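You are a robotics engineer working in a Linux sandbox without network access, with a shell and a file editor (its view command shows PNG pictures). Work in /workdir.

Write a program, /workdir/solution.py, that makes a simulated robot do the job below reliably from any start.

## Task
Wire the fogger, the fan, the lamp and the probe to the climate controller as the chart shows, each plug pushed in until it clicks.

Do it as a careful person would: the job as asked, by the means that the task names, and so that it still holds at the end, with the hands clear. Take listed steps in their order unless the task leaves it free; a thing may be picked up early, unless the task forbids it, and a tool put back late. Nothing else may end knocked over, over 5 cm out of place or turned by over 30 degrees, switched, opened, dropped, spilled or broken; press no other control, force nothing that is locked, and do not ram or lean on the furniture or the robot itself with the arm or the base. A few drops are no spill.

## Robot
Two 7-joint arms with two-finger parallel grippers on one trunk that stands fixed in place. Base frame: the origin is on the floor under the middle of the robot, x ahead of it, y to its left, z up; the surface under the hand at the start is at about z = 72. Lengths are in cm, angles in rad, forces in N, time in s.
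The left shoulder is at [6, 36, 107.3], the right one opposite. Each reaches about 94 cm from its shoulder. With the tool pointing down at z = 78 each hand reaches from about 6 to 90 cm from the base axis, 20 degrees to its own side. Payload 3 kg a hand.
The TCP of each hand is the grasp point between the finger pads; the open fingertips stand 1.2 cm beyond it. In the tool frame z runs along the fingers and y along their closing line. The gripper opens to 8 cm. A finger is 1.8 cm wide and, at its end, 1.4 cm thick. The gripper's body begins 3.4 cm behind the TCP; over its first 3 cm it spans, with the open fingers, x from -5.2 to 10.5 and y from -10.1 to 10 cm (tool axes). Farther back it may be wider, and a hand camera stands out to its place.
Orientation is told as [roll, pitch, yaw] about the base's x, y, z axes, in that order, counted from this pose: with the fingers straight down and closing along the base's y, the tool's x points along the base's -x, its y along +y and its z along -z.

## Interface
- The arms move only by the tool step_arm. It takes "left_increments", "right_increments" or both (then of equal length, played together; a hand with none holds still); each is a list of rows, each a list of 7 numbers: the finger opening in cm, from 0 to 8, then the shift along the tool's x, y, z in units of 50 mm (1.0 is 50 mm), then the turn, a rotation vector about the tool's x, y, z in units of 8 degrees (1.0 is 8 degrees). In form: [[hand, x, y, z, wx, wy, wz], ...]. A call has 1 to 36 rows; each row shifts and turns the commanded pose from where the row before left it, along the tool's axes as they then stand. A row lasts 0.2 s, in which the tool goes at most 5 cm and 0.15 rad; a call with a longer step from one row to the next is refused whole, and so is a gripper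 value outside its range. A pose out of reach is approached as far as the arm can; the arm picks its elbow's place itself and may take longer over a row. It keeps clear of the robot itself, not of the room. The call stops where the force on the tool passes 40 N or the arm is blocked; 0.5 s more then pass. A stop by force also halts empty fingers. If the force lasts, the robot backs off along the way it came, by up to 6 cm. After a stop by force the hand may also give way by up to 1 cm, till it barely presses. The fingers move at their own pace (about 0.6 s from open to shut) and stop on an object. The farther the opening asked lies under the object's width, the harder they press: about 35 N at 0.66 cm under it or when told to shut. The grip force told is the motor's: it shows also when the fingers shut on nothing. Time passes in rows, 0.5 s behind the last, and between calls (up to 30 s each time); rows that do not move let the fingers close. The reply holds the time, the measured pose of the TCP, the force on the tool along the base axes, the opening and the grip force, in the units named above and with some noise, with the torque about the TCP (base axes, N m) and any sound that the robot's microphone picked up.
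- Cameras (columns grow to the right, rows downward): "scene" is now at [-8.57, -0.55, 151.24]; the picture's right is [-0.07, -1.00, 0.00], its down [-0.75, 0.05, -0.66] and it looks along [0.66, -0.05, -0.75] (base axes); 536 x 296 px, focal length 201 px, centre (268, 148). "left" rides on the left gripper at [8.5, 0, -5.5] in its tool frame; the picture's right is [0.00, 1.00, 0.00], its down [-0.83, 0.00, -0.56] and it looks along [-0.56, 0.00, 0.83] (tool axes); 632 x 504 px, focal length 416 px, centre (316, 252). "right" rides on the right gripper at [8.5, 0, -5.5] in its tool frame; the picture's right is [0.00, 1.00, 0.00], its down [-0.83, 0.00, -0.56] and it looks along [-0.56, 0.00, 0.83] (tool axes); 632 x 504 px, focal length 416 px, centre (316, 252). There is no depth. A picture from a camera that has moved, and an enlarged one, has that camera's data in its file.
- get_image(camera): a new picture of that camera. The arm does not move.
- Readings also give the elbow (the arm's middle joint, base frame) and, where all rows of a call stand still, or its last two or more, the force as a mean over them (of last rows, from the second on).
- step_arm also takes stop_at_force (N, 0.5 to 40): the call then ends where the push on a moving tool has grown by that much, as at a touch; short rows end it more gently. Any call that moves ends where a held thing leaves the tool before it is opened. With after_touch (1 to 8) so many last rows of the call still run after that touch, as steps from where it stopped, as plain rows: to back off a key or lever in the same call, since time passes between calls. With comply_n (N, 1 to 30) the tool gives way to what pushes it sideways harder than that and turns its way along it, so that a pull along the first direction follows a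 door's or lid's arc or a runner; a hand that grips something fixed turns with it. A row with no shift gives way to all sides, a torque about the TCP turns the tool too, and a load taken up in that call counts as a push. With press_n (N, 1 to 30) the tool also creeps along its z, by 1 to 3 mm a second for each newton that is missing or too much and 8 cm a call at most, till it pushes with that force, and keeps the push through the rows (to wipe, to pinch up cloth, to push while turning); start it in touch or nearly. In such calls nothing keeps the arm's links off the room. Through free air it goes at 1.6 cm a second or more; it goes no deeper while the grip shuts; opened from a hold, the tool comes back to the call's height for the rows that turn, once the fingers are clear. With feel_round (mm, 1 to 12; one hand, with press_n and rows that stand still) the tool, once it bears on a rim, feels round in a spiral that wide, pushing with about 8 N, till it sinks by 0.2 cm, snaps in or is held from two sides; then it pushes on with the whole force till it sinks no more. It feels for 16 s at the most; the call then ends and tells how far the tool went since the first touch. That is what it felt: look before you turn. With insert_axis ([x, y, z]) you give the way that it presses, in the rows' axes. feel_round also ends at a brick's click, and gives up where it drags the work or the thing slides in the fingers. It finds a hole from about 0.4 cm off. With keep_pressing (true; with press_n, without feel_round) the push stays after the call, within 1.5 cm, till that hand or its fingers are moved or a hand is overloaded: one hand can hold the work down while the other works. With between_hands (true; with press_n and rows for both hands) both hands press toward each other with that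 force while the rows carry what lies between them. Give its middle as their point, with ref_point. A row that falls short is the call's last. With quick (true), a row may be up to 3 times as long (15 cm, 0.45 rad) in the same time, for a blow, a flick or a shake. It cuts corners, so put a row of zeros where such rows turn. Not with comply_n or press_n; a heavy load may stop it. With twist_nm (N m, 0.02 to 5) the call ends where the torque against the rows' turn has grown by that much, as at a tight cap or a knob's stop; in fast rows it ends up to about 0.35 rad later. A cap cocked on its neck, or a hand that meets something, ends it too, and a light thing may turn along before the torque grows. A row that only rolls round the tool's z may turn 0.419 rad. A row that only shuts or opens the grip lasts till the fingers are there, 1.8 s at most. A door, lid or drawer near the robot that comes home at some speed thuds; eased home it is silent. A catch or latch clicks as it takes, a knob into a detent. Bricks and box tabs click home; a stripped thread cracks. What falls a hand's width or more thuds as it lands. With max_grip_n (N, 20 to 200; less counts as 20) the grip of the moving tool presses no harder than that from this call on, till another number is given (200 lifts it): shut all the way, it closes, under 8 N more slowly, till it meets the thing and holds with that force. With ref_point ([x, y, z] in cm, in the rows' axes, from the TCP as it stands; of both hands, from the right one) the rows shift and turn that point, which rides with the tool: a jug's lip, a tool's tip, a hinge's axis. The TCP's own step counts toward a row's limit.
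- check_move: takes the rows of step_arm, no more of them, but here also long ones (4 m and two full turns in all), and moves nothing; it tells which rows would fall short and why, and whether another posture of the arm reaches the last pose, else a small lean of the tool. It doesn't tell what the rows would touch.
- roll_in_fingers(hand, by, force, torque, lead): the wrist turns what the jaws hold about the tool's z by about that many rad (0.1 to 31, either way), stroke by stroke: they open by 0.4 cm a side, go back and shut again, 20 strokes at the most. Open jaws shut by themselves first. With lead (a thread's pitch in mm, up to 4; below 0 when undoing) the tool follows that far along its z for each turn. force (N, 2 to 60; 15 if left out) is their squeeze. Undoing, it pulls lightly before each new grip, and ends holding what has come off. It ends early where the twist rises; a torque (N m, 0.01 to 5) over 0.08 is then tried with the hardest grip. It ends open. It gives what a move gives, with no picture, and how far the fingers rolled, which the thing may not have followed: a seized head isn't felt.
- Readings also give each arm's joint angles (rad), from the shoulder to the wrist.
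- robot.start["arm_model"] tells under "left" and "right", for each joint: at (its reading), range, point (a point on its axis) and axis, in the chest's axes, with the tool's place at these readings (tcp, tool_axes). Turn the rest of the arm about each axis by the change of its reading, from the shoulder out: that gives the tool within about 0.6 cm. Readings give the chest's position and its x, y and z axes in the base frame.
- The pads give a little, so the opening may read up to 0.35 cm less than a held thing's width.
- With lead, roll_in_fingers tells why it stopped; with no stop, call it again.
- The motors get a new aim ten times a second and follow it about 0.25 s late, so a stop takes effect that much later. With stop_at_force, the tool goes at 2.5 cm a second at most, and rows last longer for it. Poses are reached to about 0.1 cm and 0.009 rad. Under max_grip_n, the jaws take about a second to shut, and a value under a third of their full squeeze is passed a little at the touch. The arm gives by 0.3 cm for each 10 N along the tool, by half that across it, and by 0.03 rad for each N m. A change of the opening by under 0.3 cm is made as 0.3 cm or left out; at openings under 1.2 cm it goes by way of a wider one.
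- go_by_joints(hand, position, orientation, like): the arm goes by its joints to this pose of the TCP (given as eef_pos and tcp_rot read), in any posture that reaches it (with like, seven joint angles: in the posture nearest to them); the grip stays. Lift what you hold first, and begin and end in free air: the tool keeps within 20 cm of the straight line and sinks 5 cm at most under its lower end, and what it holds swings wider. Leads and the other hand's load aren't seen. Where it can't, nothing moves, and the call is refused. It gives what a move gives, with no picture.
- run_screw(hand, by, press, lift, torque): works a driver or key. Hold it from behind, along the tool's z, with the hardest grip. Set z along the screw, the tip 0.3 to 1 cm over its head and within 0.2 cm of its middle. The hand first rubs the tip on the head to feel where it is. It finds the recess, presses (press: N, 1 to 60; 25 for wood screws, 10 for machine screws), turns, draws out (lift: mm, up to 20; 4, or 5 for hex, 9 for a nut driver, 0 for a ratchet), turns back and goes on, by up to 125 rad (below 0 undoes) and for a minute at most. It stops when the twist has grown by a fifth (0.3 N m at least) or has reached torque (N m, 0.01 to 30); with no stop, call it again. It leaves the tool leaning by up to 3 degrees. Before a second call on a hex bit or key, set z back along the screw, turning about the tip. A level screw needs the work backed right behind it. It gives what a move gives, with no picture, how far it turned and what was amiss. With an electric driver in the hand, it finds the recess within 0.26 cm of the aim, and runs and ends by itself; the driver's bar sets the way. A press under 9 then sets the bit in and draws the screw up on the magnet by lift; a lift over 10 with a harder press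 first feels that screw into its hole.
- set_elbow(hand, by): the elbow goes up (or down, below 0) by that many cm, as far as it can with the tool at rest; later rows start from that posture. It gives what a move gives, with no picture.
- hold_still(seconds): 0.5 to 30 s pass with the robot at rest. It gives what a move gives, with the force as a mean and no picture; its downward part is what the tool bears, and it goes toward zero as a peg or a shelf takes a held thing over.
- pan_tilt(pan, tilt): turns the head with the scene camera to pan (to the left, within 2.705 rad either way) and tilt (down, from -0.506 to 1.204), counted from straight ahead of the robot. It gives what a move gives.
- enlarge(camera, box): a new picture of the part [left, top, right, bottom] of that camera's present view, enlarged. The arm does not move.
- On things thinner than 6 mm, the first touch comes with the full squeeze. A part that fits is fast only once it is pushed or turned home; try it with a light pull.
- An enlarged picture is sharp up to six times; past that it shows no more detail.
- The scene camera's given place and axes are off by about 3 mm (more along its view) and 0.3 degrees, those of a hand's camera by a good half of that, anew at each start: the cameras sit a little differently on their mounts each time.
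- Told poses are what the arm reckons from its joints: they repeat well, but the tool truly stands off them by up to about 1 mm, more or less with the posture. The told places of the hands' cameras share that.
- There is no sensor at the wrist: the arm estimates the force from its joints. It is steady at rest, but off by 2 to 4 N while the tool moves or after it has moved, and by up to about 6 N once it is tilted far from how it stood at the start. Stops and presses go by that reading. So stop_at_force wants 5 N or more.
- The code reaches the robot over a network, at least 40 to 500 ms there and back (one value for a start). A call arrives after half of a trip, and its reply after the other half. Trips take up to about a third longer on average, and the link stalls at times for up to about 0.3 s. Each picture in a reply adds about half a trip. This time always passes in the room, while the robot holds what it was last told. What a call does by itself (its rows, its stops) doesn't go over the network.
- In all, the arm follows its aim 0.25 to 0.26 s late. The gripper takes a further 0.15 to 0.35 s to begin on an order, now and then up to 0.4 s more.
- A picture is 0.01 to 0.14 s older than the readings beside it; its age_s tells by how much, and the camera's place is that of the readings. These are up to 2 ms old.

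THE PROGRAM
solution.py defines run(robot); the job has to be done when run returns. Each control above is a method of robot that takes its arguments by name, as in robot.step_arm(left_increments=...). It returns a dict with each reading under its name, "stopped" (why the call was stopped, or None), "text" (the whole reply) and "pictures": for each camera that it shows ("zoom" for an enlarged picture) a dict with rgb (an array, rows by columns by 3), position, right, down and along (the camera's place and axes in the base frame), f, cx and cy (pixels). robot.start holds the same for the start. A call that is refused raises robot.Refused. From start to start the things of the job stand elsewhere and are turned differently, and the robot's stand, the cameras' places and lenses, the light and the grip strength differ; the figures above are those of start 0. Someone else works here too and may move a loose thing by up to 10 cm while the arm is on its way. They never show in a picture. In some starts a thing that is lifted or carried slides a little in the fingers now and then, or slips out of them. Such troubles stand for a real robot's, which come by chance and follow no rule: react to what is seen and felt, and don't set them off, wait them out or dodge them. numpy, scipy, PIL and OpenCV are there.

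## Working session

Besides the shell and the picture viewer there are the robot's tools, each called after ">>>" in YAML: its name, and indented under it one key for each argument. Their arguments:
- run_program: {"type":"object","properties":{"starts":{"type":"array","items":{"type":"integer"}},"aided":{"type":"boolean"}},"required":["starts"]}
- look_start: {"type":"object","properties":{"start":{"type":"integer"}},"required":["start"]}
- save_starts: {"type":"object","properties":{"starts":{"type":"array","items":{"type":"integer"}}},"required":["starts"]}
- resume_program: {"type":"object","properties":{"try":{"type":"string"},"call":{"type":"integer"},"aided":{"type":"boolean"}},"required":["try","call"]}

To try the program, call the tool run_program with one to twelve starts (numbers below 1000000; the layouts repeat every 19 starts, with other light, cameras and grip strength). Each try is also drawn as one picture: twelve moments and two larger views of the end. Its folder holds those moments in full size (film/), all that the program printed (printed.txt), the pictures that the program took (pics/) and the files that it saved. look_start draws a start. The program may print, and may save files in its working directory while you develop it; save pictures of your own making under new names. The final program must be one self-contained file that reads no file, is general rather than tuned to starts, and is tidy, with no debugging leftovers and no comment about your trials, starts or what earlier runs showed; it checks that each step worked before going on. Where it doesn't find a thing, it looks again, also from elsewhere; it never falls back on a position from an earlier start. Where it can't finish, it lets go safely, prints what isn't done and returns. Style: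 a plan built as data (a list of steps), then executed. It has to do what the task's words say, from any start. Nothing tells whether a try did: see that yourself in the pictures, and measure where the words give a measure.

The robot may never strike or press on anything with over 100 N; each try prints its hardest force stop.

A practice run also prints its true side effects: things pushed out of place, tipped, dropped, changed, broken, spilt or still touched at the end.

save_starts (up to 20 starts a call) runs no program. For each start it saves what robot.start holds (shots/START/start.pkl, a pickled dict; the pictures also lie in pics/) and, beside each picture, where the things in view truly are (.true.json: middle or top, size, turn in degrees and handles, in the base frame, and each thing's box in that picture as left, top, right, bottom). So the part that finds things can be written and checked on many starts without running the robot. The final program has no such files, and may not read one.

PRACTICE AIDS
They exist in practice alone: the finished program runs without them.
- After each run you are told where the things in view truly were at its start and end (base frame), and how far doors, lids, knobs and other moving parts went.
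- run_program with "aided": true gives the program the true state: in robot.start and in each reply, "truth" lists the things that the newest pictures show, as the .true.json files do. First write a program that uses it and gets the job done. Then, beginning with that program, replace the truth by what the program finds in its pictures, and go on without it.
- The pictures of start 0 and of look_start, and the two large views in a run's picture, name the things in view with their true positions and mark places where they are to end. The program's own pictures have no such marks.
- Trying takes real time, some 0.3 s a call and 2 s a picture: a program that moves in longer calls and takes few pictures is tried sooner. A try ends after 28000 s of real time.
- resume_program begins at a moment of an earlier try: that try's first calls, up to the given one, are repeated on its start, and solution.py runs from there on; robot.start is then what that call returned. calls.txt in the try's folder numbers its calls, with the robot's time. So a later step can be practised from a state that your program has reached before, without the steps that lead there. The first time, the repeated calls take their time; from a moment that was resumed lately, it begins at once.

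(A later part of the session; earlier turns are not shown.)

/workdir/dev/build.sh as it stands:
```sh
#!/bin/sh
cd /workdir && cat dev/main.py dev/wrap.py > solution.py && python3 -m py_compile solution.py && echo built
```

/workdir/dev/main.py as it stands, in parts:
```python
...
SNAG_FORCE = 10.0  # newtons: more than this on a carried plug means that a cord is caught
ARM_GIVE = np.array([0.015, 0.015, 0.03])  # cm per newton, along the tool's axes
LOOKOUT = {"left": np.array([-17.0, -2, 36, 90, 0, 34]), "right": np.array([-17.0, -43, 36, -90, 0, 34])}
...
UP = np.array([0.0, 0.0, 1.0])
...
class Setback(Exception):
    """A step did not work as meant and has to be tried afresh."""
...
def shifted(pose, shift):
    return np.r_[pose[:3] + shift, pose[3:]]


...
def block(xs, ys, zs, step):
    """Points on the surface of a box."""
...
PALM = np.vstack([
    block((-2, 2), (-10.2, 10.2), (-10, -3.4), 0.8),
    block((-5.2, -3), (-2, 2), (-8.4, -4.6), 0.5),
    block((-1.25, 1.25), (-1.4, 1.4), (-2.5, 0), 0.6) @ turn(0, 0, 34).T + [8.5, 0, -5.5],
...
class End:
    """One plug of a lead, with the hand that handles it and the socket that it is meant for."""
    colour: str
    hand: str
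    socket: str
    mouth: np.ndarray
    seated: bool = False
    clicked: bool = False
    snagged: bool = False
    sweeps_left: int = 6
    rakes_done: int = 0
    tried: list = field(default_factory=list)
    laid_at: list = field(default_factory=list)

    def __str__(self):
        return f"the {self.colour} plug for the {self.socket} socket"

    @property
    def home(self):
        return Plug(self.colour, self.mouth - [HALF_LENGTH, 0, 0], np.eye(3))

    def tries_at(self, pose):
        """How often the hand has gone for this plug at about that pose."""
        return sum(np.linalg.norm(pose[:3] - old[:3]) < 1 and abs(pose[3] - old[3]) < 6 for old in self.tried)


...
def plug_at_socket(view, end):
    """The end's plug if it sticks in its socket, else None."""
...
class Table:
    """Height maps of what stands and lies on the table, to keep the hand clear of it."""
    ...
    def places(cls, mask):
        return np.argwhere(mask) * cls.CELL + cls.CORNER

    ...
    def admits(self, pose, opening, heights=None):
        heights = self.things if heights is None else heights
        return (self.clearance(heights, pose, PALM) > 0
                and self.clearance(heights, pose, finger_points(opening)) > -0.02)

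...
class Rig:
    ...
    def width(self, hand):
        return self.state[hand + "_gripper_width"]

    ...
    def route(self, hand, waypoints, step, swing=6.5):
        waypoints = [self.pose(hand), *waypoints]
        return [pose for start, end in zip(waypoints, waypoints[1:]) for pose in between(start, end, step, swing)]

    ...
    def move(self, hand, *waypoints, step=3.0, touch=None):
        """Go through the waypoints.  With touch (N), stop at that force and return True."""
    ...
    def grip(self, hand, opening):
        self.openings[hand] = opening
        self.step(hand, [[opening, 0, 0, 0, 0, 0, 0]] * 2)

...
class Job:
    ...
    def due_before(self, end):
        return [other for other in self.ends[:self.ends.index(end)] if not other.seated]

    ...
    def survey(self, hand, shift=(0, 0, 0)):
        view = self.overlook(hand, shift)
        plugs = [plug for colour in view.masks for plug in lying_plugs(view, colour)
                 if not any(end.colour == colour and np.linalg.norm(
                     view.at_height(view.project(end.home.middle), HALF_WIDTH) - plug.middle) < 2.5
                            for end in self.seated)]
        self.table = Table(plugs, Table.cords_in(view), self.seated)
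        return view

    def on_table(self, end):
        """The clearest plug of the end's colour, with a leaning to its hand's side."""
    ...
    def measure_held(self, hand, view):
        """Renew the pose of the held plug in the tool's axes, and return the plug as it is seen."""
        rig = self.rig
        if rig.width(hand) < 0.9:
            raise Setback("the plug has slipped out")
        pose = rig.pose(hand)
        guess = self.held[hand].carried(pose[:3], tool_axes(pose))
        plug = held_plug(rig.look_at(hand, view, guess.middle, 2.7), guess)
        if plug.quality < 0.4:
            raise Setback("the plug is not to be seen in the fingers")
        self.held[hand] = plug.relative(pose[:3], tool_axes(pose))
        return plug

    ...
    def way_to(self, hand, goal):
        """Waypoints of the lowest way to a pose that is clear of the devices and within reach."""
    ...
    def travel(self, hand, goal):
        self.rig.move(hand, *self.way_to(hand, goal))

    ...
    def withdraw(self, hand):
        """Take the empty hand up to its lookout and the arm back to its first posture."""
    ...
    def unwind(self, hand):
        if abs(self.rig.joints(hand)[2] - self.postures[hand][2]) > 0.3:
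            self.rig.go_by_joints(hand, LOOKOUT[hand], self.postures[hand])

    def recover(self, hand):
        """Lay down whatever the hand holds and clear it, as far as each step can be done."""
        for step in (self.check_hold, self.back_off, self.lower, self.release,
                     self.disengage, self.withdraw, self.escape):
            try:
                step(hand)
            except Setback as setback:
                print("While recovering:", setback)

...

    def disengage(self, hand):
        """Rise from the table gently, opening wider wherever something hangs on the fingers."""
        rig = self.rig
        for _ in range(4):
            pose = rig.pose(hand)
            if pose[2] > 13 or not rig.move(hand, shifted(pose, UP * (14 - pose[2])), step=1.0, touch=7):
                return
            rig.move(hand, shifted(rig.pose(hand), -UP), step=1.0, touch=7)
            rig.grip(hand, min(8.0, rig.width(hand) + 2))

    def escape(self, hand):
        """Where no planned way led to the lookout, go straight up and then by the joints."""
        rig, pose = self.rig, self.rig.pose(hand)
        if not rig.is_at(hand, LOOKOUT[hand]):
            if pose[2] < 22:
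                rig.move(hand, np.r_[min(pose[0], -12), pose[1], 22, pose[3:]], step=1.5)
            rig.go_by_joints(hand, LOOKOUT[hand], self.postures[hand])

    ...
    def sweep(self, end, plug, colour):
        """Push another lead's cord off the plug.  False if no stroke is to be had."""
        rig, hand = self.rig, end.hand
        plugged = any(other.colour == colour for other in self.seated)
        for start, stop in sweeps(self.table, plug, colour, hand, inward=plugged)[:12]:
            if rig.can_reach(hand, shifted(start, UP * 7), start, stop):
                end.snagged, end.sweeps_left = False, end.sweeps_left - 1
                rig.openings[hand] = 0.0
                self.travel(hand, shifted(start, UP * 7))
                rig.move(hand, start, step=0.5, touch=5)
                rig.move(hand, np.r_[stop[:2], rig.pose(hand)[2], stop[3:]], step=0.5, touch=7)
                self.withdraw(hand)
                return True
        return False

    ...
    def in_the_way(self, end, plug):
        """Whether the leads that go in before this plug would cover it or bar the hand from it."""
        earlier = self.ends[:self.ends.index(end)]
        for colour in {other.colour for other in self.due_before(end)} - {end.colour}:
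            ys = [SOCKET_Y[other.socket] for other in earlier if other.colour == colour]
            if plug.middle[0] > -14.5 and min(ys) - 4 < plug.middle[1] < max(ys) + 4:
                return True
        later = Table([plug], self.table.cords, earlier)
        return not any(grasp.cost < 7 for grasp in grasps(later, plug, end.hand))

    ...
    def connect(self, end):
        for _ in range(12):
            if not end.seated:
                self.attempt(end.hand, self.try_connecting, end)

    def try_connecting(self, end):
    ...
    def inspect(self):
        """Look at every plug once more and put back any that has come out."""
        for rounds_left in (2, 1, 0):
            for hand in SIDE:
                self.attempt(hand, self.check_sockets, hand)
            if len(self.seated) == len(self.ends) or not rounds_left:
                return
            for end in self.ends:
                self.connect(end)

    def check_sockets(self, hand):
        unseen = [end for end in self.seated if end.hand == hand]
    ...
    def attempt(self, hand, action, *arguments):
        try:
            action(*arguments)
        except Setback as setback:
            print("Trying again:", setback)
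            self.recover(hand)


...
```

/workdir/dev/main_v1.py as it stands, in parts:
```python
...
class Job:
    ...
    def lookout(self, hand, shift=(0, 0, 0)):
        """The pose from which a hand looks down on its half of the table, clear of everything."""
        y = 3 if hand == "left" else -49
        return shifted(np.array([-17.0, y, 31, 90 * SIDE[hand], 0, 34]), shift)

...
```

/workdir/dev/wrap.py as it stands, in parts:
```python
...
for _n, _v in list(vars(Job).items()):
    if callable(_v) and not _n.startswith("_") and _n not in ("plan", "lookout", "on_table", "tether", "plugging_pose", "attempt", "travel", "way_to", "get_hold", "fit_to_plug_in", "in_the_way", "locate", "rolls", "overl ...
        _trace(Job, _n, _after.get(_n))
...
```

View /workdir/tmp/a.png

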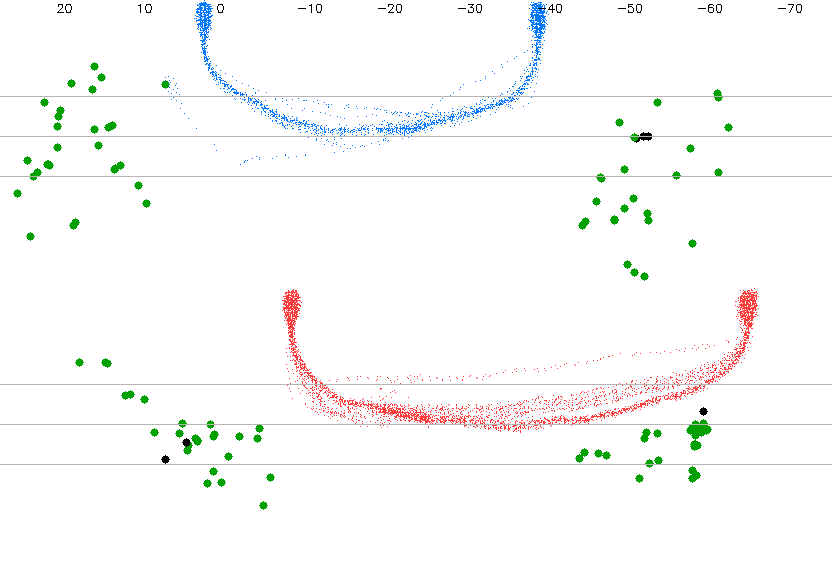

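```bash
cd /workdir; python3 - <<'EOF'
p='/workdir/dev/main.py'
s=open(p).read()
def sub(a,b):
    global s
    assert s.count(a)==1,a
    s=s.replace(a,b)
sub("""    block((-2, 2), (-10.2, 10.2), (-10, -3.4), 0.8),
""","""    block((-2, 2), (-10.2, 10.2), (-5, -3.4), 0.8),
    block((-2.7, 2.7), (-10.2, 10.2), (-10.5, -5), 0.8),
""")
sub("""    sweeps_left: int = 6
""","""    attempts_left: int = ATTEMPTS
    sweeps_left: int = 6
""")
sub("""ARM_GIVE =""","""ATTEMPTS = 12
ARM_GIVE =""")
sub("""                            for end in self.seated)]
        self.table""","""                            for end in self.seated)]
        for end in self.seated:
            if end.hand == hand and any(plug.colour == end.colour and plug.quality > 0.55 for plug in plugs):
                end.seated = plug_at_socket(view, end) is not None
        self.table""")
sub("""        rig = self.rig
        pose = rig.pose(hand)
        if pose[2] < 9:
            rig.move(hand, shifted(pose, UP * (9 - pose[2])), step=1.5)
        self.travel(hand, LOOKOUT[hand])
        self.unwind(hand)

""","""        self.disengage(hand)
        self.travel(hand, LOOKOUT[hand])
        self.unwind(hand)

    def disengage(self, hand):
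        \"\"\"Rise out of the cords' reach; where one hangs on the fingers, slacken it and open wider.\"\"\"
        rig = self.rig
        for _ in range(4):
            if self.rise(hand):
                return
            pose = rig.pose(hand)
            slack = np.r_[pose[0] + 2.5, pose[1], max(pose[2] - 2, 3.2), pose[3:]]
            if not self.table.admits(slack, rig.width(hand) + 1.5, self.table.fixed):
                slack[0] = pose[0]
            rig.move(hand, slack, step=1.0, touch=7)
            if self.table.admits(rig.pose(hand), rig.width(hand) + 1.5, self.table.fixed):
                rig.grip(hand, min(8.0, rig.width(hand) + 1.5))
        raise Setback(f"a cord hangs on the {hand} hand")

    def rise(self, hand):
        \"\"\"Go gently through the low part of the way to the lookout.  False if the hand is held back.\"\"\"
        rig, pose = self.rig, self.rig.pose(hand)
        if pose[2] < 8.5 and rig.move(hand, shifted(pose, UP * (9 - pose[2])), step=1.5, touch=SNAG_FORCE):
            return False
        low = [pose for pose in rig.route(hand, self.way_to(hand, LOOKOUT[hand]), 1.8, 6.0) if pose[2] < 21]
        return not (low and rig.move(hand, *low, step=2.5, touch=SNAG_FORCE))

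    def stroke(self, hand, shift, force):
        \"\"\"Draw the fingertips over the table; if a cord comes taut round them, go back a little.\"\"\"
        rig, start = self.rig, self.rig.pose(hand)
        if rig.move(hand, shifted(start, shift), step=0.5, touch=force):
            made = rig.pose(hand)[:3] - start[:3]
            rig.move(hand, shifted(start, made * (1 - 2.5 / max(np.linalg.norm(made), 2.5))), step=0.5, touch=force)
        self.withdraw(hand)

""")
a=s.index('    def disengage(self, hand):\n        """Rise from the table gently'); b=s.index("    def escape(self, hand):")
s=s[:a]+s[b:]
sub("""        for step in (self.check_hold, self.back_off, self.lower, self.release,
                     self.disengage, self.withdraw, self.escape):
""","""        for step in (self.check_hold, self.back_off, self.lower, self.release, self.withdraw, self.escape):
""")
sub("""        pose = rig.pose(hand)
        rig.move(hand, shifted(pose, [-pull, 0, 0]), step=0.5, touch=SNAG_FORCE)
        self.withdraw(hand)
""","""        self.stroke(hand, [-pull, 0, 0], SNAG_FORCE)
""")
sub("""                rig.move(hand, np.r_[stop[:2], rig.pose(hand)[2], stop[3:]], step=0.5, touch=7)
                self.withdraw(hand)
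""","""                self.stroke(hand, (stop - start)[:3], 7)
""")
sub("""        earlier = self.ends[:self.ends.index(end)]
        for colour in""","""        earlier, (x, y, _) = self.ends[:self.ends.index(end)], plug.middle
        for colour in""")
sub("""            if plug.middle[0] > -14.5 and min(ys) - 4 < plug.middle[1] < max(ys) + 4:
                return True
""","""            cord = Table.places(self.table.cords[colour])
            farther_out = ((cord[:, 0] < x) & (np.abs(cord[:, 1] - y) < 1)).any()
            drawn_across = end.hand == "left" and y < max(ys) - 7 and farther_out
            if drawn_across or (x > -14.5 and min(ys) - 4 < y < max(ys) + 4):
                return True
""")
sub("""        for _ in range(12):
            if not end.seated:
                self.attempt(end.hand, self.try_connecting, end)
""","""        \"\"\"Plug in an end, after any earlier one that has come out again.\"\"\"
        while True:
            due = [other for other in [*self.due_before(end), end] if other.attempts_left and not other.seated]
            if not due:
                return
            due[0].attempts_left -= 1
            self.attempt(due[0].hand, self.try_connecting, due[0])
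""")
sub("""            for end in self.ends:
                self.connect(end)
""","""            for end in self.ends:
                end.attempts_left = ATTEMPTS
                self.connect(end)
""")
open(p,'w').write(s)
EOF
awk 'length>120' dev/main.py; sed -i 's/"unwind", "withdraw")/"unwind", "withdraw", "due_before", "rise", "disengage")/' dev/wrap.py; sh dev/build.sh; grep -n "def move_next_out" -A12 dev/main.py; python3 tmp/t15.py left
```

```text
built
1222:    def move_next_out(self, hand, tries):
1223-        self.survey(hand)
1224-        lying = [(end, self.on_table(end)) for end in tries if tries[end]]
1225-        lying = [(end, plug) for end, plug in lying if plug and self.in_the_way(end, plug)]
1226-        if not lying:
1227-            return tries.clear()
1228-        end, plug = min(lying, key=lambda pair: pair[1].middle[0])
1229-        tries[end] -= 1
1230-        if self.get_hold(end, plug):
1231-            self.lay_down(end, plug)
1232-
1233-    def plugging_pose(self, end, gap, roll):
1234-        """The hand's pose that puts the held pin in line with the socket, its tip a gap before it."""
18
```

```bash
cd /workdir && ls -la . dev && cat dev/build.sh dev/wrap.py && wc -l dev/main.py && diff dev/main_v6.py dev/main.py
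```

```text
.:
total 116
drwxr-xr-x  9 agent agent  4096 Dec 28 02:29 .
drwxr-xr-x 22 root  root   4096 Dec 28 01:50 ..
drwxr-xr-x  2 agent agent  4096 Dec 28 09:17 __pycache__
drwxr-xr-x  2 agent agent  4096 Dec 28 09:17 dev
drwxr-xr-x  2 agent agent  4096 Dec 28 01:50 pics
drwxr-xr-x 89 agent agent  4096 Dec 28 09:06 runs
drwxr-xr-x 21 agent agent  4096 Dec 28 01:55 shots
-rw-r--r--  1 agent agent 72313 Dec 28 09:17 solution.py
drwxr-xr-x  3 agent agent  4096 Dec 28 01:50 start0
drwxr-xr-x  2 agent agent  4096 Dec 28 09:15 tmp

dev:
total 476
drwxr-xr-x 2 agent agent  4096 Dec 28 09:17 .
drwxr-xr-x 9 agent agent  4096 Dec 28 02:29 ..
-rwxr-xr-x 1 agent agent   118 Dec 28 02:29 build.sh
-rw-r--r-- 1 agent agent   981 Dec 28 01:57 e1.py
-rw-r--r-- 1 agent agent   704 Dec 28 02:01 e2.py
-rw-r--r-- 1 agent agent  1451 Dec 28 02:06 e3.py
-rw-r--r-- 1 agent agent  1490 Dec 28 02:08 e4.py
-rw-r--r-- 1 agent agent   848 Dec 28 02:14 e5.py
-rw-r--r-- 1 agent agent   201 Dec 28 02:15 e6.py
-rw-r--r-- 1 agent agent  2352 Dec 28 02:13 kin.py
-rw-r--r-- 1 agent agent  2606 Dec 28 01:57 lib0.py
-rw-r--r-- 1 agent agent  1894 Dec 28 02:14 lib1.py
-rw-r--r-- 1 agent agent 66923 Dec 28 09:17 main.py
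-rw-r--r-- 1 agent agent 46875 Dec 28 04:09 main_v1.py
-rw-r--r-- 1 agent agent 52767 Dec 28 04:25 main_v2.py
-rw-r--r-- 1 agent agent 58955 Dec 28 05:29 main_v3.py
-rw-r--r-- 1 agent agent 58964 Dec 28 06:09 main_v4.py
-rw-r--r-- 1 agent agent 63877 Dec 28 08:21 main_v5.py
-rw-r--r-- 1 agent agent 65175 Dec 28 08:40 main_v6.py
-rw-r--r-- 1 agent agent  5390 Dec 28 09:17 wrap.py
-rw-r--r-- 1 agent agent  3128 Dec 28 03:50 x1.py
#!/bin/sh
cd /workdir && cat dev/main.py dev/wrap.py > solution.py && python3 -m py_compile solution.py && echo built


# ---- development tracing
LIMIT = 1300
import time as _time, traceback as _tb
_out = open("trace.txt", "w", buffering=1)
_S = {"n": 0, "depth": 0, "truth": [], "t": 0.0, "t0": _time.time(), "job": None, "fmax": 0}
def _f(x):
    if isinstance(x, Plug):
        return f"Plug({x.colour} {_f(x.middle)} {_f(angles(x.axes))} q{x.quality:.2f})"
    if isinstance(x, End): return f"{x.colour}/{x.hand}"
    if isinstance(x, Grasp): return f"Grasp({_f(x.pose)} open {x.opening} straight {x.straight} cost {x.cost:.1f})"
    if isinstance(x, np.ndarray): return "[" + " ".join(f"{v:.2f}".rstrip("0").rstrip(".") for v in x.ravel()[:9]) + "]"
    if isinstance(x, float): return f"{x:.2f}"
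    if isinstance(x, (list, tuple)): return "(" + ", ".join(_f(v) for v in x[:8]) + ")"
    if isinstance(x, (View, Table)): return type(x).__name__
    if isinstance(x, dict): return ""
    if callable(x): return getattr(x, "__name__", "fn")
    return str(x)
def _log(*a): print(f"{_S['n']:4d} {_S['t']:6.1f} " + "  " * _S["depth"] + " ".join(str(v) for v in a), file=_out)
def _true(colour, near):
    rig = _S["job"].rig
    best = None
    for t in _S["truth"]:
        if t["name"] == colour + " plug":
            m = (np.array(t["centre"]) - rig.origin) @ rig.axes
            if best is None or np.linalg.norm(m - near) < np.linalg.norm(best[0] - near): best = (m, t)
    return "" if best is None else f"TRUE-est {_f(best[0] - near)} yaw {wrap(best[1]['yaw'] + 90)} tilt {best[1]['tilt']}"
_call = Rig.call
def _traced_call(self, name, **kw):
    _S["n"] += 1
    if _S["t"] > LIMIT: raise RuntimeError("time limit")
    r = _call(self, name, **kw)
    if "truth" in r and r.get("pictures"): _S["truth"] = r["truth"]
    _S["t"] = r.get("t", _S["t"])
    if "left_eef_pos" in r:
        h = kw.get("hand") or ("left" if "left_increments" in kw else "right")
        heard = [l for l in r["text"].splitlines() if l.startswith("heard")]
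        went = [l[l.index("went since"):] for l in r["text"].splitlines() if "went since" in l]
        opts = {k: v for k, v in kw.items() if not k.endswith("increments") and k not in ("insert_axis", "ref_point", "position", "orientation", "like")}
        _log("  .", name[:4], h[0], len(kw.get(h + "_increments", [])), opts or "", _f(self.pose(h)), "F", r[h + "_force"], "w", r[h + "_gripper_width"],
             "j", _f(np.round(r[h + "_joint angles"], 1)), f"el {self.elbow_room(h):.0f}", (r["stopped"] or "")[-70:], *went[:1], *heard)
    elif name == "check_move" and "every row is in reach" not in r["text"]:
        _log("  . check:", r["text"][:160].replace("\n", " | "))
    elif name in ("get_image", "enlarge"):
        _log("  .", name, kw)
    return r
Rig.call = _traced_call
def _trace(owner, name, after=None):
    fn = getattr(owner, name) if owner else globals()[name]
    def g(*a, **k):
        _log(name, *[_f(v) for v in (a[1:] if owner else a)])
        _S["depth"] += 1
        try:
            r = fn(*a, **k)
            if r is not None and name not in ("measure_held", "survey", "hover"): _log("->", _f(r))
            if after: after(r, *a)
            return r
        except Setback as e:
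            _log("!!", e); raise
        finally:
            _S["depth"] -= 1
    g.__name__ = name
    setattr(owner, name, g) if owner else globals().__setitem__(name, g)
def _held(r, job, hand, *a):
    pose = job.rig.pose(hand); p = job.held[hand].carried(pose[:3], tool_axes(pose))
    _log("held", _f(p), "rel", _f(job.held[hand].carried(np.zeros(3), turn(0, 0, 45) @ FLIP)), _true(p.colour, p.middle))
def _surv(r, job, *a):
    for p in job.table.plugs: _log(_f(p), _true(p.colour, p.middle))
def _bench(r, job): _log("bench", _f(job.rig.origin), _f(angles(job.rig.axes)), *[_f(m) for m in job.rig.mounts.values()])
_after = {"measure_held": _held, "survey": _surv, "find_bench": _bench, "calibrate": _bench}
for _n, _v in list(vars(Job).items()):
    if callable(_v) and not _n.startswith("_") and _n not in ("plan", "lookout", "on_table", "tether", "plugging_pose", "attempt", "travel", "way_to", "get_hold", "fit_to_plug_in", "in_the_way", "locate", "rolls", "overlook", "unwind", "withdraw", "due_before", "rise", "disengage"):
        _trace(Job, _n, _after.get(_n))
_trace(None, "lead_across"); _trace(None, "fit_ring"); _trace(None, "plug_at_socket")
DROP = 0
import random as _random
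_carry = Job.carry
def _dropping_carry(self, end, goal):
    rng = _S.setdefault("rng", _random.Random(str(self.rig.robot.start["left_eef_pos"])))
    if abs(goal[3]) < 10 and rng.random() < DROP and _S.setdefault("drops", []).count(end) < 1:
        _S["drops"].append(end)
        share = rng.choice((0.5, 0.8, 1.0, 1.0, 1.2)); start = self.rig.pose(end.hand)
        _carry(self, end, start + (goal - start) * min(share, 1))
        if share > 1: self.rig.move(end.hand, shifted(goal, [3, 0, -2]), step=1.0)
        _log("!! INJECTED DROP", share)
        self.rig.grip(end.hand, 2.4)
        raise Setback("the held thing left the tool (injected)")
    return _carry(self, end, goal)
Job.carry = _dropping_carry
_init = Job.__init__
def _init2(self, robot): _S["job"] = self; _init(self, robot)
Job.__init__ = _init2
_run = run
def run(robot):
    try:
        _run(robot)
    except Exception:
        _tb.print_exc(); _log(_tb.format_exc())
    print(f"sim {_S['t']:.0f} s, real {_time.time() - _S['t0']:.0f} s, {_S['n']} calls")
1363 dev/main.py
49a50
> ATTEMPTS = 12
108c109,110
<     block((-2, 2), (-10.2, 10.2), (-10, -3.4), 0.8),
---
>     block((-2, 2), (-10.2, 10.2), (-5, -3.4), 0.8),
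>     block((-2.7, 2.7), (-10.2, 10.2), (-10.5, -5), 0.8),
171a174
>     attempts_left: int = ATTEMPTS
887a891,893
>         for end in self.seated:
>             if end.hand == hand and any(plug.colour == end.colour and plug.quality > 0.55 for plug in plugs):
>                 end.seated = plug_at_socket(view, end) is not None
963,966c969
<         rig = self.rig
<         pose = rig.pose(hand)
<         if pose[2] < 9:
<             rig.move(hand, shifted(pose, UP * (9 - pose[2])), step=1.5)
---
>         self.disengage(hand)
969a973,1003
>     def disengage(self, hand):
>         """Rise out of the cords' reach; where one hangs on the fingers, slacken it and open wider."""
>         rig = self.rig
>         for _ in range(4):
>             if self.rise(hand):
>                 return
>             pose = rig.pose(hand)
>             slack = np.r_[pose[0] + 2.5, pose[1], max(pose[2] - 2, 3.2), pose[3:]]
>             if not self.table.admits(slack, rig.width(hand) + 1.5, self.table.fixed):
>                 slack[0] = pose[0]
>             rig.move(hand, slack, step=1.0, touch=7)
>             if self.table.admits(rig.pose(hand), rig.width(hand) + 1.5, self.table.fixed):
>                 rig.grip(hand, min(8.0, rig.width(hand) + 1.5))
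>         raise Setback(f"a cord hangs on the {hand} hand")
> 
>     def rise(self, hand):
>         """Go gently through the low part of the way to the lookout.  False if the hand is held back."""
>         rig, pose = self.rig, self.rig.pose(hand)
>         if pose[2] < 8.5 and rig.move(hand, shifted(pose, UP * (9 - pose[2])), step=1.5, touch=SNAG_FORCE):
>             return False
>         low = [pose for pose in rig.route(hand, self.way_to(hand, LOOKOUT[hand]), 1.8, 6.0) if pose[2] < 21]
>         return not (low and rig.move(hand, *low, step=2.5, touch=SNAG_FORCE))
> 
>     def stroke(self, hand, shift, force):
>         """Draw the fingertips over the table; if a cord comes taut round them, go back a little."""
>         rig, start = self.rig, self.rig.pose(hand)
>         if rig.move(hand, shifted(start, shift), step=0.5, touch=force):
>             made = rig.pose(hand)[:3] - start[:3]
>             rig.move(hand, shifted(start, made * (1 - 2.5 / max(np.linalg.norm(made), 2.5))), step=0.5, touch=force)
>         self.withdraw(hand)
> 
976,977c1010
<         for step in (self.check_hold, self.back_off, self.lower, self.release,
<                      self.disengage, self.withdraw, self.escape):
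---
>         for step in (self.check_hold, self.back_off, self.lower, self.release, self.withdraw, self.escape):
1006,1015d1038
<     def disengage(self, hand):
<         """Rise from the table gently, opening wider wherever something hangs on the fingers."""
<         rig = self.rig
<         for _ in range(4):
<             pose = rig.pose(hand)
<             if pose[2] > 13 or not rig.move(hand, shifted(pose, UP * (14 - pose[2])), step=1.0, touch=7):
<                 return
<             rig.move(hand, shifted(rig.pose(hand), -UP), step=1.0, touch=7)
<             rig.grip(hand, min(8.0, rig.width(hand) + 2))
< 
1135,1137c1158
<         pose = rig.pose(hand)
<         rig.move(hand, shifted(pose, [-pull, 0, 0]), step=0.5, touch=SNAG_FORCE)
<         self.withdraw(hand)
---
>         self.stroke(hand, [-pull, 0, 0], SNAG_FORCE)
1150,1151c1171
<                 rig.move(hand, np.r_[stop[:2], rig.pose(hand)[2], stop[3:]], step=0.5, touch=7)
<                 self.withdraw(hand)
---
>                 self.stroke(hand, (stop - start)[:3], 7)
1184c1204
<         earlier = self.ends[:self.ends.index(end)]
---
>         earlier, (x, y, _) = self.ends[:self.ends.index(end)], plug.middle
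1187c1207,1210
<             if plug.middle[0] > -14.5 and min(ys) - 4 < plug.middle[1] < max(ys) + 4:
---
>             cord = Table.places(self.table.cords[colour])
>             farther_out = ((cord[:, 0] < x) & (np.abs(cord[:, 1] - y) < 1)).any()
>             drawn_across = end.hand == "left" and y < max(ys) - 7 and farther_out
>             if drawn_across or (x > -14.5 and min(ys) - 4 < y < max(ys) + 4):
1286,1288c1309,1315
<         for _ in range(12):
<             if not end.seated:
<                 self.attempt(end.hand, self.try_connecting, end)
---
>         """Plug in an end, after any earlier one that has come out again."""
>         while True:
>             due = [other for other in [*self.due_before(end), end] if other.attempts_left and not other.seated]
>             if not due:
>                 return
>             due[0].attempts_left -= 1
>             self.attempt(due[0].hand, self.try_connecting, due[0])
1305a1333
>                 end.attempts_left = ATTEMPTS
```

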